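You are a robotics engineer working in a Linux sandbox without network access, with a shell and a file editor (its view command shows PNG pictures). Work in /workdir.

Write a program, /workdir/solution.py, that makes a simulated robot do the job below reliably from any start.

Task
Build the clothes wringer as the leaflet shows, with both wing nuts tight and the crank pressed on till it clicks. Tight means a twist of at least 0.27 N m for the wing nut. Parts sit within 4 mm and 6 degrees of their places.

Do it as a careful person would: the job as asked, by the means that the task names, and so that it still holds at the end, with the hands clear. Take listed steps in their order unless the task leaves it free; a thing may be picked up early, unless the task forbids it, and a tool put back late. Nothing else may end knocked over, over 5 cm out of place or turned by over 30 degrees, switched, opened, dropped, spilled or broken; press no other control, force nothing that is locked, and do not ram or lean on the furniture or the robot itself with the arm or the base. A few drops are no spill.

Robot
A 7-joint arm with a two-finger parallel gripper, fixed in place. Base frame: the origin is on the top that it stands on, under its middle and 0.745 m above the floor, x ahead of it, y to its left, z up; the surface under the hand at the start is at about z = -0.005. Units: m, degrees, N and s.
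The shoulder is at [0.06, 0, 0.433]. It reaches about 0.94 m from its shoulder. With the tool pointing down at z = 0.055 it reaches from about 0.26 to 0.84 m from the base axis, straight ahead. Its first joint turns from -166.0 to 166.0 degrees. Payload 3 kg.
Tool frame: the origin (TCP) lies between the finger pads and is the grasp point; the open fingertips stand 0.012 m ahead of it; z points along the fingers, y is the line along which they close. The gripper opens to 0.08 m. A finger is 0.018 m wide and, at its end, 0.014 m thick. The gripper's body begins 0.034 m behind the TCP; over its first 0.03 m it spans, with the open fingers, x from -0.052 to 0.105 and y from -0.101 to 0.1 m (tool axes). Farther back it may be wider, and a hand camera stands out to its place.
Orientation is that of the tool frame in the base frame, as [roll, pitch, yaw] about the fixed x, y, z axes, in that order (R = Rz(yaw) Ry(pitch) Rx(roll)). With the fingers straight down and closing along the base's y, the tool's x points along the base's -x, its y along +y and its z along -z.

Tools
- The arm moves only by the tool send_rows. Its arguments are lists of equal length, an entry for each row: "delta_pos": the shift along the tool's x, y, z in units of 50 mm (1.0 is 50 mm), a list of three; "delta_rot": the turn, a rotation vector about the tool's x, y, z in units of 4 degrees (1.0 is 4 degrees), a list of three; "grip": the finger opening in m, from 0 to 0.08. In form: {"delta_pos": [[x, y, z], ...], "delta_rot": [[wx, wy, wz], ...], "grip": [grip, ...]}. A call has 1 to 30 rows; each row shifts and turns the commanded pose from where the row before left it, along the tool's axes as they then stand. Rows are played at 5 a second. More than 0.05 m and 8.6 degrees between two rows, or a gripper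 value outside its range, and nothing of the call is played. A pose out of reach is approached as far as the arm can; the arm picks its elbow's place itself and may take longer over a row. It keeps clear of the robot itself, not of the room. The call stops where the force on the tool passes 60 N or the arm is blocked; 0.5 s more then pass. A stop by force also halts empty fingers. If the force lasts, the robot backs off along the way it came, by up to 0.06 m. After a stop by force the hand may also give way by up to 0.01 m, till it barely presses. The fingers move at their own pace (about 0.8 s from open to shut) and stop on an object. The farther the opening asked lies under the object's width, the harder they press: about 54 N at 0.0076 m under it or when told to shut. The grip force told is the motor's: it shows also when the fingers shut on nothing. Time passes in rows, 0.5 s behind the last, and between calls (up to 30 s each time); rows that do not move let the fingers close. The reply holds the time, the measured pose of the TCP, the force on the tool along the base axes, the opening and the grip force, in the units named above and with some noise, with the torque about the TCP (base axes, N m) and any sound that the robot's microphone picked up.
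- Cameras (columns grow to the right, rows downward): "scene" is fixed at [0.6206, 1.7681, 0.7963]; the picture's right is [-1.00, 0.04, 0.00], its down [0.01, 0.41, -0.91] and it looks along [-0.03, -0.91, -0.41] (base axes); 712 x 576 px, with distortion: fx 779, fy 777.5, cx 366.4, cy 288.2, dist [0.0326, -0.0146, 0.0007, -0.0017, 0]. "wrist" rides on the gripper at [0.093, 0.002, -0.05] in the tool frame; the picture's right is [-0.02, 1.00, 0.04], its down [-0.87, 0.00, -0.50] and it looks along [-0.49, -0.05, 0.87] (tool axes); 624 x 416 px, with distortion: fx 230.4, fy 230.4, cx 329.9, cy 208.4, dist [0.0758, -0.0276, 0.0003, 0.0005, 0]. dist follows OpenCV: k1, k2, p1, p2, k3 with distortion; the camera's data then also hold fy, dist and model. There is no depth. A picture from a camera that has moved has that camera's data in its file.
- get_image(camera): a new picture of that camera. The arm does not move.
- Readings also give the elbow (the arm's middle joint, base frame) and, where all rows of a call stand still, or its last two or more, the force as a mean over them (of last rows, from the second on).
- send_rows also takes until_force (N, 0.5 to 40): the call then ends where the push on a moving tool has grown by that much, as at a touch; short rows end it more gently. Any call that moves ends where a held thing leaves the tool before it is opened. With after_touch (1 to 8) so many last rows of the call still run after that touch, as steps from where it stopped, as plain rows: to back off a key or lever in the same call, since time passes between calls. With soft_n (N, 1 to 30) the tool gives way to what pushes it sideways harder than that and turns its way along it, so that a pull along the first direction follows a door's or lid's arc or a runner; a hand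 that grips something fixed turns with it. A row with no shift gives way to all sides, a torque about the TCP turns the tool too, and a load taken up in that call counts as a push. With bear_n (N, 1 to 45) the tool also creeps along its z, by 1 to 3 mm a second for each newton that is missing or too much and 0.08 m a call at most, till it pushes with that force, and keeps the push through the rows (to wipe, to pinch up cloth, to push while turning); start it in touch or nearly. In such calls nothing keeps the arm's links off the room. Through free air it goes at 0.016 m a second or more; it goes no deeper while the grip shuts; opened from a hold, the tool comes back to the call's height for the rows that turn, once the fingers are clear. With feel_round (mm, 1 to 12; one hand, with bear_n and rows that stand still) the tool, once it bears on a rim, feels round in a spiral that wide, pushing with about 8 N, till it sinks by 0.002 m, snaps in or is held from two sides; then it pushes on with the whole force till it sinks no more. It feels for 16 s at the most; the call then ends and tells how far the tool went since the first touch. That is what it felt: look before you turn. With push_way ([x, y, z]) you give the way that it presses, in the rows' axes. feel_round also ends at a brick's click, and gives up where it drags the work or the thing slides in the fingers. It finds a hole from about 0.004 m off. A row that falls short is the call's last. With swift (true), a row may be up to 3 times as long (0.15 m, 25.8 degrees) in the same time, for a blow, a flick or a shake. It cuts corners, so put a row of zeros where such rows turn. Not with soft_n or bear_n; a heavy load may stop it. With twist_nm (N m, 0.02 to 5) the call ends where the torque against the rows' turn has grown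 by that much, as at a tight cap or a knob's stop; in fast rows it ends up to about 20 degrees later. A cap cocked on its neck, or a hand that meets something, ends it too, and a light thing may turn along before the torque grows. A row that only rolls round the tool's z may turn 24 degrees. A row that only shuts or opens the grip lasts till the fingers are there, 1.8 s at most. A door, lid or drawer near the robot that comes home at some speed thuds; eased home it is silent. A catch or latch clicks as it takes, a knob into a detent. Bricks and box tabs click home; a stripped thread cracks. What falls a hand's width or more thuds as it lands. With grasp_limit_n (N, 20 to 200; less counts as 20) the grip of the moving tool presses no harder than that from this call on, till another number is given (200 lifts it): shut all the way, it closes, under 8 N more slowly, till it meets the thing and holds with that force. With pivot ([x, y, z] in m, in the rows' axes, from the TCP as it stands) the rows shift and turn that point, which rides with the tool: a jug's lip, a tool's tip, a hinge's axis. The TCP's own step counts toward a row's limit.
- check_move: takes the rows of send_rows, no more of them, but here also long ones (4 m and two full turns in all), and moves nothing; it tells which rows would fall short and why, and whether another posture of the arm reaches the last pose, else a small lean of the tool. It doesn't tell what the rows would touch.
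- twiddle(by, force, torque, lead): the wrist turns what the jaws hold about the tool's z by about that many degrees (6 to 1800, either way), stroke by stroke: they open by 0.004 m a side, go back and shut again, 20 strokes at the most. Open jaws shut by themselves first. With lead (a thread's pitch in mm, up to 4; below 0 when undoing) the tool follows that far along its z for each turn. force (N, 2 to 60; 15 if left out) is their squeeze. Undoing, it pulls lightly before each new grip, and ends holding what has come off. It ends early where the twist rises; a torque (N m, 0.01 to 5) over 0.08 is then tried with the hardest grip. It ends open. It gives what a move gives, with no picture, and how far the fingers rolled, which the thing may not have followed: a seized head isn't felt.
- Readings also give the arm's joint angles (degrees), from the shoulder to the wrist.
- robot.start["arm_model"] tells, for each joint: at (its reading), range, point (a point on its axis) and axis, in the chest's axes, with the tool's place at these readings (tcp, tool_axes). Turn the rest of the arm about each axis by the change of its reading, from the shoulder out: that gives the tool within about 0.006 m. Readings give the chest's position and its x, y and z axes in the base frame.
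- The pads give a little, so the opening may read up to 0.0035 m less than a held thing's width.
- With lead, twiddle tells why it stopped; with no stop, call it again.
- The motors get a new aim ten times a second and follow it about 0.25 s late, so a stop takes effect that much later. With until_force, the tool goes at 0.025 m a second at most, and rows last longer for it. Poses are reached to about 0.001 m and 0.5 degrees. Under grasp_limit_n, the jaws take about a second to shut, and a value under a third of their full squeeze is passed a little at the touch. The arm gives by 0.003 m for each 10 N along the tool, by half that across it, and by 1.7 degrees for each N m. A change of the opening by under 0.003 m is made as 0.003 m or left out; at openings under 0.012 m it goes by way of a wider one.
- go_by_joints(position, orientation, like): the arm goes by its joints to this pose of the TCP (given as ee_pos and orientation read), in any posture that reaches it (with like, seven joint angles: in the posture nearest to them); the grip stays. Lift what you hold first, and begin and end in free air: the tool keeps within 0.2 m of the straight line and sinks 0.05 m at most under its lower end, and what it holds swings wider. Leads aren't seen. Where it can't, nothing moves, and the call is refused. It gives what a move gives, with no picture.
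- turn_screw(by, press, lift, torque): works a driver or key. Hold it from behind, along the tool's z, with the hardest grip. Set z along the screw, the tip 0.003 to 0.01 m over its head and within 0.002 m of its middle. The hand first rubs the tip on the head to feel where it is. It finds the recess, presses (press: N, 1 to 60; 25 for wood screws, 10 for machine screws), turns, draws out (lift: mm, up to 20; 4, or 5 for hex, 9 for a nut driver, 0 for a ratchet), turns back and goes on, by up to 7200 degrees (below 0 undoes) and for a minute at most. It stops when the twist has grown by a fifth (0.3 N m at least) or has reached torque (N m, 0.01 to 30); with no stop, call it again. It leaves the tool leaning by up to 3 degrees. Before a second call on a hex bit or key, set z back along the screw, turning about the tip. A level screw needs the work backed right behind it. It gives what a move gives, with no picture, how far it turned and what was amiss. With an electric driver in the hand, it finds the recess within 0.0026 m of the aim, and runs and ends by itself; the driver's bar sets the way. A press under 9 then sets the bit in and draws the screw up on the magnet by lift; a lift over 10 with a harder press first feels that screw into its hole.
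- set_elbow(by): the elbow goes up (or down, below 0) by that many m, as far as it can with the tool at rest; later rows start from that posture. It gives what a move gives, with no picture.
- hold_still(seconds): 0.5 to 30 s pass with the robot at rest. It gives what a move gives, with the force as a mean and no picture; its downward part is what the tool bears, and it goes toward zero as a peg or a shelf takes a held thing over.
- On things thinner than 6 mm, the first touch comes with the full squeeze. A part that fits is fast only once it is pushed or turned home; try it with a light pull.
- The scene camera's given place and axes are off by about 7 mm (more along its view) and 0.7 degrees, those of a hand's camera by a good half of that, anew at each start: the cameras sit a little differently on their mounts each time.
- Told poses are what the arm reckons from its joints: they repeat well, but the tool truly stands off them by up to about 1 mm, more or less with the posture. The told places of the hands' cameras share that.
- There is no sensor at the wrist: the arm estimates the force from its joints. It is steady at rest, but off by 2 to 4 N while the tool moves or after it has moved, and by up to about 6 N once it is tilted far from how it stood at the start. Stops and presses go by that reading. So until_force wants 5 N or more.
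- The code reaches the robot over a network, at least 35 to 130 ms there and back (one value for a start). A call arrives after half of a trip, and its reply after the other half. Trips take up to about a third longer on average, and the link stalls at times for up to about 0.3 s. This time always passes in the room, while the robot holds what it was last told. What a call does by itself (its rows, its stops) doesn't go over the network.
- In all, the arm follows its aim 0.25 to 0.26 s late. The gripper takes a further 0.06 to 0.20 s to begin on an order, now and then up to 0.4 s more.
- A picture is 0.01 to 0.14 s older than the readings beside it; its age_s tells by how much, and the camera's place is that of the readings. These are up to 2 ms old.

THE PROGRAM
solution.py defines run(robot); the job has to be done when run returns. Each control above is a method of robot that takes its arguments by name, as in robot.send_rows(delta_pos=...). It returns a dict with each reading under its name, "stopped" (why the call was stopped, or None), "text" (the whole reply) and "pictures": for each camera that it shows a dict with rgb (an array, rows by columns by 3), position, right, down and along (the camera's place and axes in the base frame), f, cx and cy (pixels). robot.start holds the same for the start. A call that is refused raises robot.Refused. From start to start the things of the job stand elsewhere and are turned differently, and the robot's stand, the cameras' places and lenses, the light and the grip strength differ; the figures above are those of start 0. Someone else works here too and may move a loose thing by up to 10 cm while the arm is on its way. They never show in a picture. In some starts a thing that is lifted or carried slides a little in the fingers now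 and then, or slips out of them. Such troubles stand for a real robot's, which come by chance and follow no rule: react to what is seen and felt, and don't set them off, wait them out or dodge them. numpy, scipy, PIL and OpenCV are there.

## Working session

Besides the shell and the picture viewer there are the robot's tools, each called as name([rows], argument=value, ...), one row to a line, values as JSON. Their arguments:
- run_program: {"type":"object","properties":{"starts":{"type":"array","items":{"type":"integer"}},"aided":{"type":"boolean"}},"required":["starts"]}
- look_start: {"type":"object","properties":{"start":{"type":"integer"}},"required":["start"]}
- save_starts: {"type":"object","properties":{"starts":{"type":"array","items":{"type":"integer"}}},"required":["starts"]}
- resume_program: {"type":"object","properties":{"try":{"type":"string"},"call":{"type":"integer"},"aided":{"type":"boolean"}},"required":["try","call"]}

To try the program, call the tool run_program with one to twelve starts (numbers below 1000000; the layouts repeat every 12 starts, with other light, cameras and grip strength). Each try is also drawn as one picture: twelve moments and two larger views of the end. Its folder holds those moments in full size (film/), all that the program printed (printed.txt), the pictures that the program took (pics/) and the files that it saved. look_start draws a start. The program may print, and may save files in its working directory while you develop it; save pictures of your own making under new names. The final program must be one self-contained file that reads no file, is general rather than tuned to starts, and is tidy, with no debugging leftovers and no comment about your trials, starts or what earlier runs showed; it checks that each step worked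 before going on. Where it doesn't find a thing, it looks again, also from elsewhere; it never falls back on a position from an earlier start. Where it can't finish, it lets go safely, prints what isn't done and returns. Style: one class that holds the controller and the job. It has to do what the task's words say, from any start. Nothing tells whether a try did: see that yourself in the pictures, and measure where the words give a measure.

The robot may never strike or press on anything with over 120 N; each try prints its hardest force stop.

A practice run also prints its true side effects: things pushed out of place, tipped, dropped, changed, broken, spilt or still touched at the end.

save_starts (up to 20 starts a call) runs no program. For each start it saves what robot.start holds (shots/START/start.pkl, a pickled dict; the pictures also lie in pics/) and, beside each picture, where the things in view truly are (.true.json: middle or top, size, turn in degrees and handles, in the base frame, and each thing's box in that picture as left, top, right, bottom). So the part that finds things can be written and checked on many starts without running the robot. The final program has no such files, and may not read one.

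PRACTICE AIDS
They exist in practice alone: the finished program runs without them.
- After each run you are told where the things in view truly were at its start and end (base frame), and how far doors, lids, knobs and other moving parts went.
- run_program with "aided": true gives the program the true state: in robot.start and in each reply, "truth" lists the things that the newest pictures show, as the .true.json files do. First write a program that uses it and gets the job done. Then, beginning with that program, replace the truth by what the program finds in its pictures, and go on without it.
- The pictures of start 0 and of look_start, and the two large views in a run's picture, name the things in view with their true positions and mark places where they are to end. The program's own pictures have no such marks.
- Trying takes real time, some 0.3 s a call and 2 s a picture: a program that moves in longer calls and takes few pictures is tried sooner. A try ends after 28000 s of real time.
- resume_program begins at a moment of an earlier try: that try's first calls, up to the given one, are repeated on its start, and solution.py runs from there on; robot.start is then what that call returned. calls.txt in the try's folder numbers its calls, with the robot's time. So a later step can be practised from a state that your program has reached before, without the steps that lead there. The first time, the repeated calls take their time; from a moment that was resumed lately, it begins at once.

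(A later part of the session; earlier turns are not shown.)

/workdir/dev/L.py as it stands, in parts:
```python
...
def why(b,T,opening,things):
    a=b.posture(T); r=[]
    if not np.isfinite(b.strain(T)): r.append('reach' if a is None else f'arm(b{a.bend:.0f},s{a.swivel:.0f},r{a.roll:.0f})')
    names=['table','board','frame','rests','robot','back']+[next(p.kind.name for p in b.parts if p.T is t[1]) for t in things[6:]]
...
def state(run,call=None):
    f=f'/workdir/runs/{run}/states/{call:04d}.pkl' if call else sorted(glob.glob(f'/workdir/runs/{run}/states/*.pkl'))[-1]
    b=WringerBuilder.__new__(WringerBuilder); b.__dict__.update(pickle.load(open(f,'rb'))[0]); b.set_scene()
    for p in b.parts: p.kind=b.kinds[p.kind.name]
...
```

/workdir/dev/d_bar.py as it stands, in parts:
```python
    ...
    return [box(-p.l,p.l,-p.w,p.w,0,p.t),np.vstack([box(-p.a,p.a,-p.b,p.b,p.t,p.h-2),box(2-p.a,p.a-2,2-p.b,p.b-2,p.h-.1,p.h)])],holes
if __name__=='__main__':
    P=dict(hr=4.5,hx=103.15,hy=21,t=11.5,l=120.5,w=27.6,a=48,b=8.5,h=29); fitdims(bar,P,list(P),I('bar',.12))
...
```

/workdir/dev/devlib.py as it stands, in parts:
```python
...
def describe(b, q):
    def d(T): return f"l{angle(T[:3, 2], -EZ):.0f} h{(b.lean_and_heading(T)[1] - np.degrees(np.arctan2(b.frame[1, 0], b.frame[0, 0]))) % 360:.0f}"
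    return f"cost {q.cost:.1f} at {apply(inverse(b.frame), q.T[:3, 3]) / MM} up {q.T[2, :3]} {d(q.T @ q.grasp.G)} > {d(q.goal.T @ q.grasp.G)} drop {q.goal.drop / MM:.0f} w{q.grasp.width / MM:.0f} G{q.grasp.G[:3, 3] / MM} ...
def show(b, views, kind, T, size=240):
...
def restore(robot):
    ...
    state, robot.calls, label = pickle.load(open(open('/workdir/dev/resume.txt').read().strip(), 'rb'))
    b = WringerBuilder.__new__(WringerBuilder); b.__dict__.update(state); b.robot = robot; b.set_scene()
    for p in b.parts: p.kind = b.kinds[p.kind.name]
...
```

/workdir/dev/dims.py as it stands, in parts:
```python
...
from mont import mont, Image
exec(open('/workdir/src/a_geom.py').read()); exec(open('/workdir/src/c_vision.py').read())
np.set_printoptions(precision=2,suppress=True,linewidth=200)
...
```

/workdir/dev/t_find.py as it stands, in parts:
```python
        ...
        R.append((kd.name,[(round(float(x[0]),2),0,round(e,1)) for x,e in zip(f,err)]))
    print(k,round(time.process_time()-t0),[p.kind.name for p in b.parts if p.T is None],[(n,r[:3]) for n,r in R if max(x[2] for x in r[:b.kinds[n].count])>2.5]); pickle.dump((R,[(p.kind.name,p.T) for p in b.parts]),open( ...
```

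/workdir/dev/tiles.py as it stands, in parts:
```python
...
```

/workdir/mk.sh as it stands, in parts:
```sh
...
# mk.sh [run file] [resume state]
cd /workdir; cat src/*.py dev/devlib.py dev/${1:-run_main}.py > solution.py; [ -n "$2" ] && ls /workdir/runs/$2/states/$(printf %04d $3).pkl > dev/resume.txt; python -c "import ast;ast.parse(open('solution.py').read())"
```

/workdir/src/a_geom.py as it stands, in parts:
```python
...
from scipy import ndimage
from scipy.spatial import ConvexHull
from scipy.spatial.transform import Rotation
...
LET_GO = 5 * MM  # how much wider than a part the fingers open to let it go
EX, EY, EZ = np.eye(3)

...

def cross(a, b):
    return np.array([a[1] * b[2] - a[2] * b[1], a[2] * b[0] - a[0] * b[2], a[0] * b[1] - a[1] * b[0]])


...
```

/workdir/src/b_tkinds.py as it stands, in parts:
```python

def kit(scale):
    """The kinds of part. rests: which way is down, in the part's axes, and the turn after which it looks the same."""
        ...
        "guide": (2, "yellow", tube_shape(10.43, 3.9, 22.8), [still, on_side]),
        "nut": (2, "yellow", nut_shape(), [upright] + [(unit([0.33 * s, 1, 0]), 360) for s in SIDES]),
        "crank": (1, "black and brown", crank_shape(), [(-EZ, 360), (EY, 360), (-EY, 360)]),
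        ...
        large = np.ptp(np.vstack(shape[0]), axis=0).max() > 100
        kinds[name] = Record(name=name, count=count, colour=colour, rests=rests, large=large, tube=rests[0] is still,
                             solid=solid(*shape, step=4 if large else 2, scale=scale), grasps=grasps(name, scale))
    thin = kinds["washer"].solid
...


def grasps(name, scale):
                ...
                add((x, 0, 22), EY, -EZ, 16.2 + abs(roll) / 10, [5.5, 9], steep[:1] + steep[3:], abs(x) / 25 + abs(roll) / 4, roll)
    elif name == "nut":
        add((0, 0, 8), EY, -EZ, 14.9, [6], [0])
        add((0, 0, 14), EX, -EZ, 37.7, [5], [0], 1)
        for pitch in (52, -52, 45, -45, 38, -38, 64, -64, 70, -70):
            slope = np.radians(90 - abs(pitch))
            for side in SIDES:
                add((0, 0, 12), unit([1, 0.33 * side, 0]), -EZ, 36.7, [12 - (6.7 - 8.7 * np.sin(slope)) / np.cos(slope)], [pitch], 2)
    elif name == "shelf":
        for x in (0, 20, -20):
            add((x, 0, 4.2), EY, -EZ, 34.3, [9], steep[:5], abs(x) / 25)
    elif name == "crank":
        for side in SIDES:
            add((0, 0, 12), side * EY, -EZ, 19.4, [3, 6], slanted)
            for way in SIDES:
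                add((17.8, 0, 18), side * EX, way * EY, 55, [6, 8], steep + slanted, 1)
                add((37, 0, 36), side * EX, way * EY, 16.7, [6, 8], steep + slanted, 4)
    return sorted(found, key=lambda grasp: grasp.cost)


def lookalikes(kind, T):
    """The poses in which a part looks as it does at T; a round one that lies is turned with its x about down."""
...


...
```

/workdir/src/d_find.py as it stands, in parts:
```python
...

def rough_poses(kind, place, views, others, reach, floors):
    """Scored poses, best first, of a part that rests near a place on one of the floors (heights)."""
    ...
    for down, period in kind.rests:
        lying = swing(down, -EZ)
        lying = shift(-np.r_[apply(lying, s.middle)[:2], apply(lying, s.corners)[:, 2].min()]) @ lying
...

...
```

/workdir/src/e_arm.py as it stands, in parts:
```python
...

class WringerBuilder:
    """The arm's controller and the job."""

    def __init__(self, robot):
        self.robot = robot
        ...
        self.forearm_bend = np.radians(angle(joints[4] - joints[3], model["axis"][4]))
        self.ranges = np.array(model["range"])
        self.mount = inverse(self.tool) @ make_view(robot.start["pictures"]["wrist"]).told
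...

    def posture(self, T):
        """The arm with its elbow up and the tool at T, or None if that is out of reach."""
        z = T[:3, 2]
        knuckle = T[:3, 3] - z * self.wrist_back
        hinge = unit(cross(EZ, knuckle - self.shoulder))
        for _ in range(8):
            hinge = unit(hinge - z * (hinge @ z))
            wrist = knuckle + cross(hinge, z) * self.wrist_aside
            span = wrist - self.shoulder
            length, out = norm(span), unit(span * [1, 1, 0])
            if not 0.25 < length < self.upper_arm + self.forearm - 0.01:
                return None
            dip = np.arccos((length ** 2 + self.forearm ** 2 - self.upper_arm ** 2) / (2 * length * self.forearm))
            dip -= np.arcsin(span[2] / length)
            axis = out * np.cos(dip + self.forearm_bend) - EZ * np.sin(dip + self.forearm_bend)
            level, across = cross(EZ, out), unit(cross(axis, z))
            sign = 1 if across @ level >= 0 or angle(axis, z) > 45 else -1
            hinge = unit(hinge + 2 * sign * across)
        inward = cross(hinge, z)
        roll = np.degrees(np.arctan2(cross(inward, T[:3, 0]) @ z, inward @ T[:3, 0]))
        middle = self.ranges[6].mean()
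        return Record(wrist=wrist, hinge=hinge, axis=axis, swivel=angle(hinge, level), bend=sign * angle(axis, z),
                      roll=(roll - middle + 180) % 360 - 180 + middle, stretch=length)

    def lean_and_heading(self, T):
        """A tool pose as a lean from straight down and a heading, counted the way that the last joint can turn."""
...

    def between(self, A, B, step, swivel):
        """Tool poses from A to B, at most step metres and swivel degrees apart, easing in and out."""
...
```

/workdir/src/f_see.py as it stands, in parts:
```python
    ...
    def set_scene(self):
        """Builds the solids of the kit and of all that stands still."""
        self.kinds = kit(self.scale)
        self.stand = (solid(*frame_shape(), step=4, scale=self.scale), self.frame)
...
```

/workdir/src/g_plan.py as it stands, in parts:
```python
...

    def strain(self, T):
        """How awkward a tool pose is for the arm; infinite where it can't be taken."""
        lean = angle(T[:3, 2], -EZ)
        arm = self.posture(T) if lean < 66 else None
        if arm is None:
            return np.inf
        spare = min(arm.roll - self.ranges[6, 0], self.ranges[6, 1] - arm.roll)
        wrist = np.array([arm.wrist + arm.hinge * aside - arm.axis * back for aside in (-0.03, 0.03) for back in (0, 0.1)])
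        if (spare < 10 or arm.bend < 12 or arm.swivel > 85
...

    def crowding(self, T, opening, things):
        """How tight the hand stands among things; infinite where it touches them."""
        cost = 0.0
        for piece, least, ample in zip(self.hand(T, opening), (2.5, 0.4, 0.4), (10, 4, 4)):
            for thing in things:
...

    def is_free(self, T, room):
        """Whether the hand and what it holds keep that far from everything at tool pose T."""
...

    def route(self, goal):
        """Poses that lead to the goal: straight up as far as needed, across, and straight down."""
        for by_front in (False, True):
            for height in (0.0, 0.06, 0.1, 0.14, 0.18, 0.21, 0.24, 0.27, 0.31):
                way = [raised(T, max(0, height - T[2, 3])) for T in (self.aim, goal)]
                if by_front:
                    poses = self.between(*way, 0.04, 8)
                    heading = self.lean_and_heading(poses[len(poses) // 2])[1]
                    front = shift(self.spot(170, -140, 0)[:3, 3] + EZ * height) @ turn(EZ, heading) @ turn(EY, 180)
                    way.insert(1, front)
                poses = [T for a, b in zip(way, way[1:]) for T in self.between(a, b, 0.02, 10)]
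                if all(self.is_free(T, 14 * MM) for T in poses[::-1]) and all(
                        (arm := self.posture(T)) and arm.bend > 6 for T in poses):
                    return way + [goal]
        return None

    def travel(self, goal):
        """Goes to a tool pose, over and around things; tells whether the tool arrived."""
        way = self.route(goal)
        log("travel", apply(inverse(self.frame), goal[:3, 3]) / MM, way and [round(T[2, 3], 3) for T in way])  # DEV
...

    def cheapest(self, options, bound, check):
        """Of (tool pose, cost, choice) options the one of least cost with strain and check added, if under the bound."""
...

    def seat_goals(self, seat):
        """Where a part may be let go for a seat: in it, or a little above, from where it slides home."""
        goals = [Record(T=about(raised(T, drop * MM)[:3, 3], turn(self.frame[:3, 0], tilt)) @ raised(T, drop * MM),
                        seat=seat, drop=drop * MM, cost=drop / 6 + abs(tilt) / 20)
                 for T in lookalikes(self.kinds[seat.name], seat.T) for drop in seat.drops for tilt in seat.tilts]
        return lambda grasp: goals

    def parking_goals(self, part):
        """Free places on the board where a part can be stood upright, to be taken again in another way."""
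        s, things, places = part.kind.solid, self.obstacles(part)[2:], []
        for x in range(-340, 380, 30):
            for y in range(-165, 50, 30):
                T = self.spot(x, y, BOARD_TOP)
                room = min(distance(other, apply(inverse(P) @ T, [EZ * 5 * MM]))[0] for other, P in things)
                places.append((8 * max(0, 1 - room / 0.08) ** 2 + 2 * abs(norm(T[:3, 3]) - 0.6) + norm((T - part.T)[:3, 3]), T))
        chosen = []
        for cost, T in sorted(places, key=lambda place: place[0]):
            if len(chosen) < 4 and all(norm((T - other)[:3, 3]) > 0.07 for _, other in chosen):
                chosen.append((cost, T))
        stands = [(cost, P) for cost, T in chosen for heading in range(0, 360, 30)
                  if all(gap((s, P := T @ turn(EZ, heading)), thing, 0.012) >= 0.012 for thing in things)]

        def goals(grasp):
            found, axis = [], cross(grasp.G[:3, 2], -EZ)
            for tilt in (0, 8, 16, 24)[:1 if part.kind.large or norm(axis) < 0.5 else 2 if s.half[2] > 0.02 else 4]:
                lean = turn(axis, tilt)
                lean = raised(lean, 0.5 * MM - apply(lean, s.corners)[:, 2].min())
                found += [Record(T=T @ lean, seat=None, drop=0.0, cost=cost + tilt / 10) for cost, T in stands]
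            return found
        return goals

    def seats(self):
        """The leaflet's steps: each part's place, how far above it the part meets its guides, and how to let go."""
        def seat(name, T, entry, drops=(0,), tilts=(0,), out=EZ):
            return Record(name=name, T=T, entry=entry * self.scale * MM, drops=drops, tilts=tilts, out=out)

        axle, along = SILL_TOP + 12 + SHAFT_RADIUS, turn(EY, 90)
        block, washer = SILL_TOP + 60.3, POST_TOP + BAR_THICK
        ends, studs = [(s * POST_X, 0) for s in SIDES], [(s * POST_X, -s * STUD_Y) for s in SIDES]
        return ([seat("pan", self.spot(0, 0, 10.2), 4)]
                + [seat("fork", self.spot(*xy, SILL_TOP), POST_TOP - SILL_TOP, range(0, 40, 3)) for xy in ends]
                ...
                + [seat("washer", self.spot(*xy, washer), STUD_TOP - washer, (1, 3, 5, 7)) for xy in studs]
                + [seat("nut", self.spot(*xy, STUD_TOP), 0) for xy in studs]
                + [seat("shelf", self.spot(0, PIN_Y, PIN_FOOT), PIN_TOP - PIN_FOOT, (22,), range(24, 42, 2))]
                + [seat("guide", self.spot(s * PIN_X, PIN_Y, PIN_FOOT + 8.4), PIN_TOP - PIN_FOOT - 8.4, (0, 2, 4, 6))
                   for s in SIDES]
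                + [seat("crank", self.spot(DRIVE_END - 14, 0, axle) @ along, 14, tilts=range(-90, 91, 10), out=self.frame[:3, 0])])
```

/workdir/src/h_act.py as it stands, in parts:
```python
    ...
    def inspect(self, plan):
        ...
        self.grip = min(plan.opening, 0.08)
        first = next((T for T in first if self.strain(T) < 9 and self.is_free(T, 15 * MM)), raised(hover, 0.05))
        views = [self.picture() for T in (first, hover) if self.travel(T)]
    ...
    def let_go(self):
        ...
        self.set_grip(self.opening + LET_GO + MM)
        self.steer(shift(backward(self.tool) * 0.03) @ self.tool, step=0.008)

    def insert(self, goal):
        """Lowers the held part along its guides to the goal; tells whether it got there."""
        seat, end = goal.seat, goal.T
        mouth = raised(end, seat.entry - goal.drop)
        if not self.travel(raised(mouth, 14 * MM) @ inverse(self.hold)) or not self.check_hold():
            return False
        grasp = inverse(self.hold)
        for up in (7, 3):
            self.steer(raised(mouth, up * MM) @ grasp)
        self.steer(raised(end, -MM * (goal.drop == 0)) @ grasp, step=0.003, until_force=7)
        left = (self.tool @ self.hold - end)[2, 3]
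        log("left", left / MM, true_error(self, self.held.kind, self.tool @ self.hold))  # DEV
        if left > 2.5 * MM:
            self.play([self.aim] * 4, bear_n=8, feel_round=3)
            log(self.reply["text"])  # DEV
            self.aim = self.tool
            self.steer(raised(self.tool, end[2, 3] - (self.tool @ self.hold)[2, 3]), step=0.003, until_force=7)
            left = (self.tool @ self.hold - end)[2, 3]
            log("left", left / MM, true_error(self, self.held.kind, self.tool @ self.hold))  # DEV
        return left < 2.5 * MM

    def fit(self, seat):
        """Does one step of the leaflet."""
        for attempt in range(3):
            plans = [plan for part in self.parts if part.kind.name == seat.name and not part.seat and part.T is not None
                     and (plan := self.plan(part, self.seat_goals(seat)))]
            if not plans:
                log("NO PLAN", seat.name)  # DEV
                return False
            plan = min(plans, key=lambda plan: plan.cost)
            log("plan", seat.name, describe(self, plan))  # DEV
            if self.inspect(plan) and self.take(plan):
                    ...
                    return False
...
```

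```bash
cd /workdir && python - <<'EOF'
import re
def sub(p,a,b,new):
    s=open(p).read(); i=s.index(a); j=s.index(b,i) if b else len(s); open(p,'w').write(s[:i]+new+s[j:])
sub('src/e_arm.py','    def posture','    def between','''    def posture(self, T):
        """The arm with its elbow up and the tool at T, for one pose or an array of them."""
        x, z = T[..., :3, 0], T[..., :3, 2]
        knuckle = T[..., :3, 3] - z * self.wrist_back - self.shoulder
        inward = unit(z * dot(knuckle, z)[..., None] - knuckle)
        span = knuckle + inward * self.wrist_aside
        length, out = np.sqrt(dot(span, span)), unit(span * [1, 1, 0])
        cosine = (length ** 2 + self.forearm ** 2 - self.upper_arm ** 2) / (2 * length * self.forearm)
        dip = (np.arccos(np.clip(cosine, -1, 1)) - np.arcsin(span[..., 2] / length) + self.forearm_bend)[..., None]
        axis, level = out * np.cos(dip) - EZ * np.sin(dip), np.cross(EZ, out)
        roll = np.degrees(np.arctan2(dot(np.cross(inward, x), z), dot(inward, x))) - self.roll_middle
        return Record(wrist=span + self.shoulder, axis=axis, roll=(roll + 180) % 360 - 180,
                      bend=np.degrees(np.arcsin(dot(np.cross(axis, z), level))), aside=dot(z, level),
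                      spare=self.upper_arm + self.forearm - length)

    def lean_and_heading(self, T):
        """A tool pose as a lean from straight down and a heading, counted the way that the last joint can turn."""
        lean = swing(-EZ, T[:3, 2])
        x = lean[:3, :3].T @ T[:3, 0]
        heading = np.degrees(np.arctan2(-x[1], -x[0]))
        out = T[:3, 3] - T[:3, 2] * self.wrist_back - self.shoulder
        near = np.degrees(np.arctan2(out[1], out[0])) - self.posture(T).roll - self.roll_middle
        return rotvec(lean), (heading - near + 180) % 360 - 180 + near

''')
s=open('src/e_arm.py').read().replace('self.ranges = np.array(model["range"])','self.roll_middle = np.mean(model["range"][6])'); open('src/e_arm.py','w').write(s)
s=open('src/a_geom.py').read().replace('def cross(a, b):','def dot(a, b):\n    return (a * b).sum(-1)\n\n\ndef cross(a, b):').replace('from scipy.spatial import ConvexHull','from scipy.sparse import csr_matrix\nfrom scipy.sparse.csgraph import dijkstra\nfrom scipy.spatial import ConvexHull'); open('src/a_geom.py','w').write(s)
sub('src/g_plan.py','    def strain','    def crowding','''    def strain(self, T):
        """How awkward tool poses are for the arm; infinite where they can't be taken."""
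        arm, lean = self.posture(T), np.degrees(np.arccos(np.clip(-T[..., 2, 2], -1, 1)))
        cost = (lean / 60 + 3 * above(np.abs(arm.roll), 130, 180) ** 2 + 6 * above(arm.bend, 25, -25) ** 2
                + 2 * arm.aside ** 2 + 2 * above(arm.spare, 0.04, 0.005) ** 2)
        return np.where((lean < 72) & (arm.spare > 0.005) & (arm.spare < 0.42) & (arm.bend > -25), cost, np.inf)

''')
sub('src/g_plan.py','        cost = 0.0\n        for piece, least','        for piece, least','''        arm, cost = self.posture(T), 0.0
        if any(distance(s, apply(inverse(P), [arm.wrist, arm.wrist - 0.1 * arm.axis])).min() < 0.085 for s, P in self.fixed):
            return np.inf
''')
sub('src/g_plan.py','    def route','    def travel','''    def route(self, goal):
        """Poses that lead to the goal: straight up as far as needed, across, and straight down."""
        ends = [[P for height in [T[2, 3]] + [h for h in HEIGHTS if h > T[2, 3] + 0.01]
                 if self.is_free(P := raised(T, height - T[2, 3]), 14 * MM)] for T in (self.aim, goal)]
        ways = sorted(([a, b] for a in ends[0] for b in ends[1]), key=lambda way: way[0][2, 3] + way[1][2, 3])
        for by_front in (False, True):
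            for way in ways:
                if by_front:
                    heading = np.mean([self.lean_and_heading(T)[1] for T in way])
                    front = shift(np.r_[self.spot(170, -140, 0)[:2, 3], max(T[2, 3] for T in way)])
                    way.insert(1, front @ turn(EZ, heading) @ turn(EY, 180))
                poses = [T for a, b in zip(way, way[1:]) for T in self.between(a, b, 0.02, 10)]
                arm = self.posture(np.array(poses))
                if arm.spare.min() > 0.002 and arm.bend.min() > min(0, arm.bend[0] - 5, arm.bend[-1] - 5) and all(
                        self.is_free(T, 14 * MM) for first in (2, 0, 3, 1) for T in poses[first::4]):
                    return way + [goal]
        return None

''')
sub('src/g_plan.py','    def cheapest','    def seats','''    def seat_goals(self, seat):
        """Where a part may be let go for a seat: in it, or a little above, from where it slides home."""
        return [Record(T=about(raised(T, drop * MM)[:3, 3], turn(self.frame[:3, 0], tilt)) @ raised(T, drop * MM),
                       seat=seat, drop=drop * MM, cost=drop / 6 + abs(tilt) / 8)
                for T in lookalikes(self.kinds[seat.name], seat.T) for drop in seat.drops for tilt in seat.tilts]

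    def berths(self, part, things):
        """Poses in which a part can rest on free places of the board."""
        kind, s = part.kind, part.kind.solid
        points = np.array([self.spot(x, y, BOARD_TOP)[:3, 3] for x in range(-340, 380, 20) for y in range(-180, 60, 20)])
        room = np.min([distance(other, apply(inverse(P), points + EZ * 5 * MM)) for other, P in things[2:]], axis=0)
        beside = distance(self.stand[0], apply(inverse(self.frame), points))
        costs = (4 * above(room, 0.08, 0) ** 2 + 2 * above(beside, 0.13, 0.05) + np.linalg.norm(points - part.T[:3, 3], axis=1)
                 + 6 * np.abs(np.linalg.norm(points, axis=1) - 0.6))
        chosen, found = [], []
        for k in np.argsort(costs):
            if len(chosen) < 3 + 3 * kind.large and all(norm(points[k] - points[other]) > 0.07 for other in chosen):
                chosen.append(k)
                found += [(costs[k] + 3 * (down[2] > -1), T) for down, period in kind.rests for heading in range(0, period, 30)
                          if all(gap((s, T := shift(points[k]) @ turn(EZ, heading) @ resting(s, down)), thing, 0.01) >= 0.01
                                 for thing in things[2:])]
        return found

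    def berth_goals(self, kind, T, cost):
        """Where a part may be let go to rest at T: there, or tipped so little that it settles there."""
        s = kind.solid
        floor = apply(T, s.corners)[:, 2].min()
        tilts = (0,) if kind.large or T[2, 2] < 0.9 else (0, 8, -8) if s.half[2] > 0.02 else (0, 9, -9, 18, -18)
        tipped = [(P @ turn(axis, tilt), tilt) for P in lookalikes(kind, T) for tilt in tilts
                  for axis in (EY, EX)[:2 if tilt and not kind.tube else 1]]
        return [Record(T=raised(P, floor - apply(P, s.corners)[:, 2].min()), rest=T, seat=None, drop=0.0,
                       cost=cost + abs(tilt) / 8) for P, tilt in tipped]

    def appraise(self, part, grasp, option, things):
        """What the tightness of taking or letting go a part by a grasp adds to the cost; notes the best opening."""
        T = option.T @ grasp.G
        shut = self.crowding(T, grasp.width, things)
        if shut == np.inf or hasattr(option, "seat"):
            return shut if shut == np.inf else (shut + self.crowding(T, grasp.width + LET_GO, things)) / 2
        cost, option.opening = min((extra + self.crowding(T, grasp.width + more, things), grasp.width + more)
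                                   for more, extra in ((12 * MM, 0), (6 * MM, 0.5)))
        return shut + cost

    def plan(self, part, goals, things, berths=()):
        """The first move on the cheapest way to bring a part to one of the goals, if need be by way of berths.

        Places and grasps are the nodes of a graph; its edges are checked for room only once they lie on the best path.
        """
        kind = part.kind
        grasps = [Record(G=inverse(self.hold), width=self.opening, cost=0)] if self.held else kind.grasps
        takes = [[Record(T=P, cost=5) for P in lookalikes(kind, T)] for T in [part.T] + [T for _, T in berths]] + [[]]
        puts = [[]] + [self.berth_goals(kind, T, cost) for cost, T in berths] + [goals]
        end, holds, edges = len(puts) - 1, np.array([grasp.G for grasp in grasps]), {}
        for place in range(end + 1):
            for options, way in ((takes[place], 1), (puts[place], -1)):
                tools = np.array([option.T for option in options]).reshape(-1, 1, 4, 4) @ holds
                lowest = (tools[..., 2, :3] @ self.palm.corners.T).min(-1) + tools[..., 2, 3]
                costs = np.where(lowest > self.floors[int(0 < place < end)] + 2 * MM, self.strain(tools), np.inf)
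                for k, g in np.argwhere(costs < np.inf):
                    cost = costs[k, g] + options[k].cost + (grasps[g].cost if way > 0 else 0.1)
                    edges.setdefault((place, end + 1 + g)[::way], []).append([cost, False, options[k]])
        if self.held:
            edges[0, end + 1] = [[1, True, Record(T=None, opening=None)]]
        weights = np.zeros((end + 1 + len(grasps),) * 2)
        for edge, options in edges.items():
            options.sort(key=lambda option: option[0])
            weights[edge] = options[0][0]
        weights = csr_matrix(weights)
        while True:
            costs, before = dijkstra(weights, indices=0, return_predecessors=True)
            if costs[end] == np.inf:
                return None
            nodes = [end]
            while nodes[0]:
                nodes.insert(0, before[nodes[0]])
            path = list(zip(nodes, nodes[1:]))
            edge = next((edge for edge in path[:1] + path[:0:-1] if not edges[edge][0][1]), None)
            if edge is None:
                take, put = (edges[edge][0][2] for edge in path[:2])
                return Record(part=part, cost=costs[end], grasp=grasps[nodes[1] - end - 1], T=take.T,
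                              opening=take.opening, goal=put, moves=len(path) // 2)
            cost, _, option = edges[edge][0]
            option = Record(**vars(option))
            edges[edge][0] = [cost + self.appraise(part, grasps[max(edge) - end - 1], option, things), True, option]
            edges[edge].sort(key=lambda option: option[0])
            weights[edge] = edges[edge][0][0]

    def plan_step(self, seat):
        """The best next move for a seat, with any of the loose parts of its kind that have been seen."""
        loose = [part for part in self.parts if part.kind.name == seat.name and not part.seat and part.T is not None]
        goals, plans = self.seat_goals(seat), []
        for roundabout in (False, True):
            for part in loose:
                things = self.obstacles(part)
                plans.append(self.plan(part, goals, things, self.berths(part, things) if roundabout else ()))
            best = min(filter(None, plans), key=lambda plan: plan.cost, default=None)
            if best and best.cost < 20:
                break
        return best

''')
s=open('src/e_arm.py').read().replace('\n\n\nclass Wr','\nHEIGHTS = (0.05, 0.08, 0.11, 0.15, 0.19, 0.22, 0.25, 0.28, 0.32)  # at which the tool may cross the table\n\n\nclass Wr'); open('src/e_arm.py','w').write(s)
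sub('src/d_find.py','        lying = swing(down, -EZ)','        for heading','        lying = resting(s, down)\n')
s=open('src/d_find.py').read().replace('def rough_poses','''def resting(s, down):
    """The pose of a solid that lies over the origin with the given direction down."""
    T = swing(down, -EZ)
    return shift(-np.r_[apply(T, s.middle)[:2], apply(T, s.corners)[:, 2].min()]) @ T


def rough_poses'''); open('src/d_find.py','w').write(s)
sub('src/b_tkinds.py','    elif name == "nut":','def lookalikes','''    elif name == "nut":
        add((0, 0, 8), EY, -EZ, 14.9, [6], [0])
        add((0, 0, 19), EX, -EZ, 37.7, [2], steep[:5], 0.5)
        for side in (0, 0.33, -0.33):
            add((0, 0, 18), unit([1, side, 0]), -EZ, 37.7 - 3 * abs(side), [4, 7, 10], slanted + (68, -68), 1 + 6 * abs(side))
    elif name == "shelf":
        for x in (0, 20, -20, 36, -36):
            for roll in (14, -14, 0):
                add((x, 0, 4.2), EY, -EZ, 35.3 if roll else 34.3, [9.5], steep[:5], abs(x) / 25, roll)
    elif name == "crank":
        for side in SIDES:
            add((0, 0, 12), side * EY, -EZ, 19.4, [3, 6], slanted)
            for closing in (EX, EY):
                add((37, 0, 50), side * closing, -EZ, 16.7, [4, 8], (0, 16, -16) + slanted + (75, -75, 90, -90), 1)
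    finger, palm, s = solid(*finger_shape(), step=3), solid(*palm_shape(np.array([0.088, 0, -0.05])), step=12), shape
    return [grasp for grasp in found if gap((palm, grasp.G), (s, np.eye(4)), MM) >= MM]


''')
s=open('src/b_tkinds.py').read()
s=s.replace('''        kinds[name] = Record(name=name, count=count, colour=colour, rests=rests, large=large, tube=rests[0] is still,
                             solid=solid(*shape, step=4 if large else 2, scale=scale), grasps=grasps(name, scale))''','''        s = solid(*shape, step=4 if large else 2, scale=scale)
        kinds[name] = Record(name=name, count=count, colour=colour, rests=rests, large=large, tube=rests[0] is still, solid=s,
                             grasps=[g for g in grasps(name, scale) if gap((palm, g.G), (s, np.eye(4)), MM) >= MM])''').replace('def kit(scale):','def kit(scale, palm):')
s=s[:s.index('    finger, palm, s = solid')]+'    return found\n\n\n'+s[s.index('def lookalikes'):]
s=s.replace('[upright] + [(unit([0.33 * s, 1, 0]), 360) for s in SIDES]','[upright] + [(unit([x, 1, 0]), 360) for x in (0, 0.33, -0.33)]')
open('src/b_tkinds.py','w').write(s)
s=open('src/f_see.py').read().replace('kit(self.scale)','kit(self.scale, self.palm)'); open('src/f_see.py','w').write(s)
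s=open('src/g_plan.py').read().replace('(22,), range(24, 42, 2))','(21,), range(14, 42, 2))').replace('self.spot(*xy, STUD_TOP), 0)','self.spot(*xy, STUD_TOP - 7.2), 7.2)').replace(', tilts=range(-90, 91, 10)','').replace('SILL_TOP + 60.3, POST','SILL_TOP + 61.6, POST').replace('SILL_TOP + 12 + SHAFT','SILL_TOP + 12.6 + SHAFT'); open('src/g_plan.py','w').write(s)
s=open('dev/devlib.py').read().replace('b.robot = robot; b.set_scene()','b.robot = robot; b.roll_middle = -45; b.set_scene()').replace('f"cost {q.cost:.1f}','f"moves {q.moves} cost {q.cost:.1f}'); open('dev/devlib.py','w').write(s)
s=open('dev/L.py').read().replace("[0]); b.set_scene()","[0]); b.roll_middle=-45; b.set_scene()").replace("'reach' if a is None else f'arm(b{a.bend:.0f},s{a.swivel:.0f},r{a.roll:.0f})'","f'arm(b{a.bend:.0f},s{a.spare/MM:.0f})'"); open('dev/L.py','w').write(s)
EOF
cat > dev/t_plan.py <<'EOF'
from L import *
def desc(b,T):
    return f"l{angle(T[:3,2],-EZ):.0f} h{(b.lean_and_heading(T)[1]-np.degrees(np.arctan2(b.frame[1,0],b.frame[0,0])))%360:.0f}"
if __name__=='__main__':
  for k in map(int,sys.argv[1:]):
    b,V=builder7(k); t0=time.process_time(); line=''
    b.parts=[Record(kind=b.kinds[n],T=T,seat=None) for n,T in pickle.load(open(f'dev/fit1_{k}.pkl','rb'))[1]]
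    for seat in b.seats():
        q=b.plan_step(seat)
        if q: p=q.part; line+=f"{seat.name[:5]}{'*'*(q.moves-1)} {q.cost:.0f} {desc(b,q.T@q.grasp.G).split()[0]}>{desc(b,q.goal.T@q.grasp.G)} d{q.goal.drop/MM:.0f} w{q.grasp.width/MM:.0f} r{q.grasp.roll:.0f} t{angle(q.goal.T[:3,2],EZ):.0f}| "*bool(q.cost>11)
        else: p=[p for p in b.parts if p.kind.name==seat.name and not p.seat][0]; line+=seat.name.upper()+'?'*(p.T is None)+'| '
        p.seat=seat; p.T=seat.T if seat.name!='nut' else raised(seat.T,-.0063)
    print(k,round(time.process_time()-t0),line.replace(' r0','').replace(' t0','').replace(' d0',''))
EOF
bash dev/par.sh dev/t_find.py; bash dev/par.sh dev/t_plan.py
```

```text
0 34 [] []
1 37 [] [('bar', [(0.59, 0, 19.5), (0.5, 0, 977.6), (0.07, 0, 278.7)])]
3 39 [] []
4 38 [] []
5 39 [] []
6 39 [] []
7 35 [] []
8 38 ['washer'] [('washer', [(0.74, 0, 1.2), (0.4, 0, 45.3)])]
9 38 [] []
10 43 [] []
11 43 [] []
0 13 block* 21 l20>l36 h265 w40 t9| bar 14 l21>l25 h183 w18 r20| nut 14 l22>l68 h72 w37| NUT| shelf 13 l13>l36 h0 d21 w35 r-14 t22| CRANK| 
1 12 nut 11 l22>l68 h270 w37| shelf 12 l12>l34 h360 d21 w34 r-14 t20| guide 15 l30>l60 h105 w20| CRANK| 
3 11 fork* 17 l38>l38 h283 w40| bar 13 l33>l32 h3 w17 r10| shelf 12 l12>l36 h360 d21 w36 r-14 t22| CRANK| 
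4 13 bar 13 l34>l32 h3 w18 r10| NUT| shelf 13 l15>l39 h357 d21 w37 r-14 t24| crank* 15 l0>l0 h95 w17| 
5 13 NUT| shelf 13 l13>l34 h360 d21 w35 r-14 t20| crank* 21 l38>l44 h52 w16 t8| 
6 13 fork 11 l0>l0 h90 d9 w24| block* 20 l16>l16 h33 w41| nut 14 l22>l68 h288 w38| NUT| shelf 13 l14>l36 h0 d21 w36 r-14 t22| CRANK| 
7 11 fork 14 l24>l24 h270 d36 w23| FORK| bar 14 l33>l36 h174 w18 r20| NUT| shelf 12 l12>l34 h0 d21 w34 r-14 t20| crank* 23 l24>l67 h189 w16 t8| 
8 9 WASHER?| NUT| shelf 12 l13>l34 h360 d21 w35 r-14 t20| crank* 16 l0>l0 h80 w16| 
9 12 bar 11 l16>l19 h179 w18 r10| NUT| shelf 12 l12>l36 h0 d21 w36 r-14 t22| crank* 16 l0>l0 h2 w17| 
10 14 NUT| NUT| shelf 12 l13>l34 h360 d21 w35 r-14 t20| CRANK| 
11 11 BLOCK| bar 15 l23>l31 h4 w18 r-20| nut 17 l38>l52 h72 w36| shelf 12 l13>l34 h360 d21 w35 r-14 t20| crank* 20 l7>l67 h215 w16 t8| 
```

```bash
cd /workdir && cat > dev/ed.py <<'EOF'
def sub(p,a,b,new):
    p='/workdir/'+p; s=open(p).read(); i=s.index(a); j=s.index(b,i) if b else len(s); open(p,'w').write(s[:i]+new+s[j:])
def rep(p,*pairs):
    p='/workdir/'+p; s=open(p).read()
    for a,b in zip(pairs[::2],pairs[1::2]):
        assert a in s,(p,a); s=s.replace(a,b)
    open(p,'w').write(s)
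EOF
cd dev; python - <<'EOF'
from ed import *
sub('src/h_act.py','    def insert',None,'''    def insert(self, goal):
        """Lowers the held part along its guides to the goal; tells whether it got there."""
        seat, end = goal.seat, goal.T
        out = seat.out if seat else EZ
        mouth = shift(out * (seat.entry - goal.drop if seat else 0)) @ end
        if not self.travel(shift(out * 14 * MM) @ mouth @ inverse(self.hold)) or not self.check_hold():
            return False
        grasp = inverse(self.hold)
        for up in (7, 3):
            self.steer(shift(out * up * MM) @ mouth @ grasp)
        checkpoint(self, ('mouth', goal))  # DEV
        self.steer(shift(-out * MM * (goal.drop == 0)) @ end @ grasp, step=0.003, until_force=7)
        left = (self.tool @ self.hold - end)[:3, 3] @ out
        log("left", left / MM, true_error(self, self.held.kind, self.tool @ self.hold))  # DEV
        show(self, [self.picture()], self.held.kind, self.tool @ self.hold)  # DEV
        return True

    def fit(self, seat):
        """Does one step of the leaflet."""
        for attempt in range(5):
            plan = self.plan_step(seat)
            if not plan:
                log("NO PLAN", seat.name)  # DEV
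                return False
            log("plan", seat.name, describe(self, plan))  # DEV
            if self.inspect(plan) and self.take(plan):
                if not self.insert(plan.goal):
                    return False
                if seat.name == "crank" and plan.goal.seat:
                    return True
                self.let_go()
                plan.part.T, plan.part.seat = (seat.T, seat) if plan.goal.seat else (plan.goal.rest, None)
                show(self, [self.picture()], plan.part.kind, plan.part.T)  # DEV
                log("SEATED", seat.name, true_error(self, plan.part.kind, plan.part.T))  # DEV
                if plan.goal.seat:
                    return True
        return False
''')
EOF
cd ..; cat > dev/run_x.py <<'EOF'
def run(robot):
    b, label = restore(robot)
    try:
        for n in (14, 15, 16, 17):
            checkpoint(b, n)
            if not b.fit(b.seats()[n]): return
        seat = b.seats()[17]
        for i in range(14):
            b.play([shift(-seat.out * MM * k / 3) @ b.aim for k in (1, 2, 3, 3, 3)])
            f = np.array(b.reply['ft_force']) @ b.frame[:3, :3]
            log('PRESS', (b.tool @ b.hold - seat.T)[:3, 3] @ b.frame[:3, :3] / MM, f, [l for l in b.reply['text'].split('\n') if not l.startswith(('chest', 'elbow','time','ee_','ori','ft_','mean','mom','open','grip','joint'))])
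            if f[0] > 45 or 'click' in b.reply['text']: break
        part = b.held; show(b, [b.picture()], part.kind, b.tool @ b.hold); b.set_grip(.03); b.steer(b.tool @ at_mm(0, 0, -40)); show(b, [b.picture()], part.kind, seat.T)
        log("SEATED", true_error(b, part.kind, seat.T), true_error(b, b.kinds['bar'], b.seats()[9].T), true_error(b, b.kinds['drive roller'], b.seats()[3].T))
    except Exception:
        log(traceback.format_exc()); print(traceback.format_exc()[-600:])
EOF
./mk.sh run_x 010_start5 237
```

```text
(no output)
```

resume_program(try="010_start5", call=237, aided=true)

```text
start 5: the program ran to its end; ended at 475 s after 11 calls; force stops 1, the hardest at 60 N; side effects: wr bar is still touched; wr feed is still touched; picture: runs/016_start5/film.png
truly, at the start (base frame, m): drip pan middle [0.746, 0.127, 0.016], turned -56.0 degrees; drive roller middle [0.788, -0.121, 0.028], turned -52.0 degrees; top roller middle [0.734, -0.067, 0.028], turned 128.0 degrees; top bar middle [0.805, -0.209, 0.027], turned 47.0 degrees; feed shelf middle [0.618, 0.288, 0.017], turned 144.0 degrees; bearing fork middle [0.496, 0.283, 0.035], turned 16.0 degrees; pressure block middle [0.405, 0.2, 0.018], turned 76.0 degrees; coil spring middle [0.305, 0.45, 0.007], turned 22.0 degrees; cloth guide middle [0.498, 0.374, 0.017], turned 35.0 degrees; steel washer middle [0.418, 0.404, 0.015], turned 113.0 degrees; bearing fork middle [0.417, 0.319, 0.035], turned -66.0 degrees; pressure block middle [0.576, 0.386, 0.018], turned 170.0 degrees; coil spring middle [0.333, 0.408, 0.007], turned -94.0 degrees; cloth guide middle [0.332, 0.23, 0.017], turned 146.0 degrees; steel washer middle [0.474, 0.453, 0.015], turned -47.0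 degrees; wringer crank middle [0.595, 0.225, 0.015], turned 151.0 degrees
truly, at the end (base frame, m): drip pan middle [0.572, 0.049, 0.027], turned 128.0 degrees; drive roller middle [0.566, 0.056, 0.064], turned 38.0 degrees; top roller middle [0.57, 0.05, 0.101], turned 38.0 degrees; top bar middle [0.571, 0.048, 0.157], turned 128.0 degrees; feed shelf middle [0.613, 0.081, 0.14], turned 128.0 degrees; bearing fork middle [0.508, 0.129, 0.077], turned -52.0 degrees; pressure block middle [0.634, -0.031, 0.119], turned 128.0 degrees; coil spring middle [0.508, 0.128, 0.132], turned 3.0 degrees; cloth guide middle [0.498, 0.374, 0.017], turned 35.0 degrees; steel washer middle [0.617, -0.044, 0.155], turned 16.0 degrees; bearing fork middle [0.634, -0.031, 0.077], turned -52.0 degrees; pressure block middle [0.508, 0.128, 0.119], turned 128.0 degrees; cloth guide middle [0.332, 0.23, 0.017], turned 146.0 degrees; steel washer middle [0.524, 0.141, 0.155], turned -80.0 degrees; wringer crank middle [0.595, 0.225, 0.015], turned 151.0 degrees; wing nut middle [0.636, 0.376, 0.004], turned 10.0 degrees
```

```bash
cd /workdir; grep -v '^  \|^travel' runs/016_start5/log.txt | sed 's/  */ /g' | cut -c1-190; python dev/tiles.py 016_start5 0 99 180
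```

```text
resumed 12 237 [0.6182, -0.0449, 0.2014] [0.6181, -0.0449, 0.2014]
== CHECK 14 call 237 real 0 cpu 1 sim 454.4
plan shelf moves 1 cost 13.2 at [ 159.2 -185.2 7.4] up [ 0. -0. 1.] l13 h15 > l34 h0 drop 21 w35 G[-19.7 -2.3 13.4] r-14
inspect shelf merit 0.84 (0.71, 0.53, 0.02) moved [-0.2 -0.2 -0.3] 0.8 TRUE[ 0.1 -0.5 0.8] tilt 0
took shelf width 34.8 33.1 [ 0. 0.3 -0.3] 50.0
```

View /workdir/v/a.png

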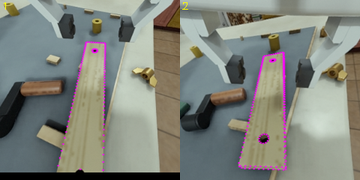

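```bash
cd /workdir/dev; python - <<'EOF'
from ed import *
sub('src/g_plan.py','    def is_free','    def seat_goals','''    def room(self, T):
        """How far the hand and what it holds keep from everything at tool pose T, up to the width of free air."""
        moving = self.hand(T, max(self.grip, self.opening))
        moving += [(self.held.kind.solid, T @ self.hold)] if self.held else []
        return min(gap(piece, thing, FREE_AIR) for thing in self.obstacles(self.held) for piece in moving)

    def way_out(self, T):
        """The nearest pose in free air that the tool reaches from T in a straight line, or None."""
        least = min(self.room(T) - 0.5 * MM, 2 * MM)
        ahead, front = self.frame[:3, 0], -self.frame[:3, 1]
        for way in (backward(T), -T[:3, 2], unit(front + EZ / 3), unit(ahead + EZ / 3), unit(EZ / 3 - front)):
            for length in np.arange(0, 0.17, 0.005):
                room = self.room(P := shift(way * length) @ T)
                if room < least:
                    break
                if room >= FREE_AIR and all(self.room(raised(P, up)) > 6 * MM for up in np.arange(0.015, 0.21 - P[2, 3], 0.015)):
                    return P
        return None

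    def route(self, start, end):
        """Poses that lead from one pose in free air to another: up as far as needed, across, and down."""
        ends = [[T] + [raised(T, height - T[2, 3]) for height in HEIGHTS if height > T[2, 3] + 0.01] for T in (start, end)]
        ways = sorted(([a, b] for a in ends[0] for b in ends[1]), key=lambda way: way[0][2, 3] + way[1][2, 3])
        for by_front in (False, True):
            for way in ways:
                if by_front:
                    heading = np.mean([self.lean_and_heading(T)[1] for T in way])
                    front = shift(np.r_[self.spot(170, -140, 0)[:2, 3], max(T[2, 3] for T in way)])
                    way.insert(1, front @ turn(EZ, heading) @ turn(EY, 180))
                poses = [T for a, b in zip(way, way[1:]) for T in self.between(a, b, 0.02, 10)]
                arm = self.posture(np.array(poses))
                if arm.spare.min() > 0.002 and arm.bend.min() > min(0, arm.bend[0] - 5, arm.bend[-1] - 5) and all(
                        self.room(T) > FREE_AIR - MM for first in (2, 0, 3, 1) for T in poses[first::4]):
                    return way
        return None

    def travel(self, goal):
        """Goes to a tool pose, over and around things and feeling its way in; tells whether the tool arrived."""
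        start, end = self.way_out(self.aim), self.way_out(goal)
        way = None if start is None or end is None else self.route(start, end)
        log("travel", apply(inverse(self.frame), goal[:3, 3]) / MM, way and [int(T[2, 3] / MM) for T in way], start is None, end is None)  # DEV
        if way is None:
            return False
        way = [start] + way + [end]
        way = [b for a, b in zip([self.aim] + way, way) if not np.allclose(a, b)] or [end]
        return self.move(*way, rest=1) and (np.allclose(end, goal) or self.steer(goal, step=0.005, until_force=12))

''')
rep('src/a_geom.py','EX, EY, EZ = np','FREE_AIR = 14 * MM  # the room that the hand keeps when it moves quickly\nEX, EY, EZ = np')
rep('src/h_act.py','self.is_free(T, 15 * MM)','self.room(T) >= FREE_AIR','''        self.steer(shift(backward(self.tool) * 0.03) @ self.tool, step=0.008)''','''        away = self.way_out(self.aim)
        self.steer(self.aim @ at_mm(0, 0, -35) if away is None else away, step=0.006)''')
EOF
cd ..; ./mk.sh run_x 010_start5 237
```

```text
(no output)
```

resume_program(try="010_start5", call=237, aided=true)

```text
start 5: the program ran to its end; ended at 650 s after 120 calls; force stops 0; side effects: none; picture: runs/017_start5/film.png
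truly, at the start (base frame, m): drip pan middle [0.746, 0.127, 0.016], turned -56.0 degrees; drive roller middle [0.788, -0.121, 0.028], turned -52.0 degrees; top roller middle [0.734, -0.067, 0.028], turned 128.0 degrees; top bar middle [0.805, -0.209, 0.027], turned 47.0 degrees; feed shelf middle [0.618, 0.288, 0.017], turned 144.0 degrees; bearing fork middle [0.496, 0.283, 0.035], turned 16.0 degrees; pressure block middle [0.405, 0.2, 0.018], turned 76.0 degrees; coil spring middle [0.305, 0.45, 0.007], turned 22.0 degrees; cloth guide middle [0.498, 0.374, 0.017], turned 35.0 degrees; steel washer middle [0.418, 0.404, 0.015], turned 113.0 degrees; bearing fork middle [0.417, 0.319, 0.035], turned -66.0 degrees; pressure block middle [0.576, 0.386, 0.018], turned 170.0 degrees; coil spring middle [0.333, 0.408, 0.007], turned -94.0 degrees; cloth guide middle [0.332, 0.23, 0.017], turned 146.0 degrees; steel washer middle [0.474, 0.453, 0.015], turned -47.0 degrees; wringer crank middle [0.595, 0.225, 0.015], turned 151.0 degrees
truly, at the end (base frame, m): drip pan middle [0.572, 0.048, 0.027], turned 129.0 degrees; drive roller middle [0.568, 0.054, 0.064], turned 38.0 degrees; top roller middle [0.572, 0.047, 0.101], turned 38.0 degrees; top bar middle [0.571, 0.048, 0.157], turned 128.0 degrees; feed shelf middle [0.612, 0.08, 0.074], turned 129.0 degrees; bearing fork middle [0.509, 0.127, 0.077], turned -52.0 degrees; pressure block middle [0.634, -0.031, 0.119], turned 128.0 degrees; coil spring middle [0.508, 0.127, 0.132], turned 3.0 degrees; cloth guide middle [0.571, 0.132, 0.089], turned 35.0 degrees; steel washer middle [0.618, -0.044, 0.156], turned 16.0 degrees; bearing fork middle [0.635, -0.032, 0.077], turned -52.0 degrees; pressure block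 middle [0.508, 0.128, 0.119], turned 128.0 degrees; coil spring middle [0.635, -0.031, 0.132], turned -143.0 degrees; cloth guide middle [0.653, 0.029, 0.089], turned 140.0 degrees; steel washer middle [0.524, 0.141, 0.156], turned -79.0 degrees; wringer crank middle [0.471, 0.178, 0.033], turned -140.0 degrees
```

```bash
cd /workdir; grep -v '^  \|^travel' runs/017_start5/log.txt | sed 's/  */ /g; s/namespace.*//' | grep -v '^ \[' | cut -c1-190; python dev/tiles.py 017_start5 0 99 180
```

```text
resumed 12 237 [0.6182, -0.0449, 0.2014] [0.6181, -0.0449, 0.2014]
== CHECK 14 call 237 real 0 cpu 1 sim 454.4
plan shelf moves 1 cost 13.2 at [ 159.2 -185.2 7.4] up [ 0. -0. 1.] l13 h15 > l34 h0 drop 21 w35 G[-19.7 -2.3 13.4] r-14
inspect shelf merit 0.84 (0.71, 0.54, 0.02) moved [-0.3 -0.2 -0.3] 0.8 TRUE[ 0.2 -0.5 0.8] tilt 0
took shelf width 34.8 33.1 [-0.1 -0.8 -0.2] 49.5
hold shelf [ 0.1 -0. -0.2] [-0.3 0.2 0. ] 0.65 0.67 TRUE[ 0.2 -0.7 0.4] tilt 20 TRUE[ 0.1 -0.9 0.5] tilt 20
== CHECK ('mouth', 
left 2.4595 TRUE[-0. -0.3 1.2] tilt 20
SEATED shelf TRUE[ 0.7 -0.5 0. ] tilt 0
== CHECK 15 call 258 real 41 cpu 2 sim 487.5
plan guide moves 1 cost 6.6 at [ 300.8 -144.2 -0.4] up [ 0. -0. 1.] l31 h273 > l31 h270 drop 0 w21 G[ 3.9 0. 20.2] r0.0
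inspect guide merit 0.91 (0.7, 0.86, 0.0) moved [-0.2 0.2 -0.1] 0.0 TRUE[ 0.2 -0.9 0.2] tilt 0
took guide width 20.6 19.6 [0.4 0.2 0.1] 49.9
hold guide [0. 0. 0.] [-0. -0.2 -0. ] 0.5 0.49 TRUE[ 0. -0.2 0.5] tilt 0 TRUE[ 0.1 -0.2 0.5] tilt 0
== CHECK ('mouth', 
left -0.0133 TRUE[-0.4 -0.6 0.4] tilt 0
SEATED guide TRUE[ 0.3 -0.5 0.4] tilt 0
== CHECK 16 call 278 real 80 cpu 4 sim 522.0
plan guide moves 1 cost 6.4 at [290.3 75.6 -0.3] up [-0. -0. 1.] l24 h279 > l24 h270 drop 0 w21 G[ 3.1 0. 20.6] r0.0
inspect guide merit 0.9 (0.68, 0.87, 0.0) moved [-0.1 0.3 -0.1] 0.0 TRUE[ 0.2 -0.8 0.2] tilt 0
took guide width 20.6 19.3 [-0.3 -0.5 -0.4] 50.2
hold guide [-0. -0. -0.] [-0. -0. -0.] 0.45 0.45 TRUE[-0.4 -0.2 0.5] tilt 0 TRUE[-0.5 -0.2 0.6] tilt 0
== CHECK ('mouth', 
left 0.1057 TRUE[ 0.5 -0.3 0.5] tilt 0
SEATED guide TRUE[-0.4 -0.6 0.4] tilt 0
== CHECK 17 call 297 real 118 cpu 5 sim 555.1
plan crank moves 2 cost 20.8 at [ 95.5 -105. 8.8] up [-0. 1. -0.] l38 h293 > l44 h52 drop 0 w16 G[36.4 6.3 54.2] r0.0
inspect crank merit 0.66 (0.52, 0.96, 0.43) moved [ 0.3 -0.2 0.1] 0.2 TRUE[-0.2 -0. 0.4] tilt 90
took crank width 16.4 15.2 [ 0.1 -0.2 -0.2] 49.7
hold crank [ 0.3 -0.1 0.1] [ 0.3 0.4 -0.1] 0.48 0.53 TRUE[-0.9 -0.9 -0.5] tilt 8 TRUE[-0.8 -0.8 -0.9] tilt 8
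== CHECK ('mouth', 
left -0.0892 TRUE[-0.5 -0.4 0.3] tilt 8
SEATED crank TRUE[ 3.7 -7.8 2.4] tilt 12
plan crank moves 1 cost 11.0 at [ 289.5 -129. -0.5] up [0. 0. 1.] l60 h322 > l30 h180 drop 0 w16 G[33. 0. 51.2] r0.0
inspect crank merit 0.42 (0.32, 0.83, 0.46) moved [ 0.6 -3.6 -0.1] 14.3 TRUE[ 3.6 -3. 2.3] tilt 12
plan crank moves 1 cost 10.8 at [ 286.3 -127.3 -0.6] up [-0. -0. 1.] l60 h307 > l30 h180 drop 0 w16 G[33. 0. 51.2] r0.0
inspect crank merit 0.48 (0.37, 0.92, 0.46) moved [ 0.2 -0.2 0. ] 0.1 TRUE[ 3.3 -3. 2.3] tilt 12
took crank width 16.4 14.7 [-0.1 -0.3 -0.5] 49.6
hold crank [ 0. 0.5 -0.5] [ 0. -0.7 -0.6] 0.14 0.2 TRUE[2.4 1.1 3.2] tilt 102 TRUE[2.5 1. 3.3] tilt 102
== CHECK ('mouth', 
left 11.2702 TRUE[1.6 0.4 3.8] tilt 102
PRESS [10.8 0.7 0.3] [2.1 2.2 0.8] []
PRESS [10.2 0.1 0.2] [3.6 2.9 1.2] []
PRESS [9.9 0.1 0.1] [5.8 2.5 1.5] []
PRESS [ 9.5 -0.3 -0.3] [7.7 3.3 1.4] []
PRESS [ 8.7 -0.1 -0.9] [8.4 2.1 1.1] []
PRESS [ 8.6 -0. -1. ] [ 9.4 2.1 -0.3] []
PRESS [ 7.9 -0.3 -0.9] [10.9 2.1 -1.5] []
PRESS [ 6.8 0. -1.5] [11.4 2. -1.8] []
PRESS [ 6.6 0.1 -1.5] [10.9 2.1 -1.8] []
PRESS [ 5.5 0. -1.6] [10.6 1.7 -2.1] []
PRESS [ 4.5 -0.1 -1.7] [ 9.8 1.7 -2.8] []
PRESS [ 3.9 -0.3 -2.1] [10.2 1. -2.3] []
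PRESS [ 3. 0.1 -1.6] [10.1 1.6 -2.8] []
PRESS [ 2.3 0.1 -2.2] [ 9.9 2.3 -2.6] []
SEATED TRUE[-10.5 0.8 13.2] tilt 90 TRUE[ 0.5 -0.9 0.6] tilt 0 TRUE[ 3.4 0.4 -0.2] tilt 90
```

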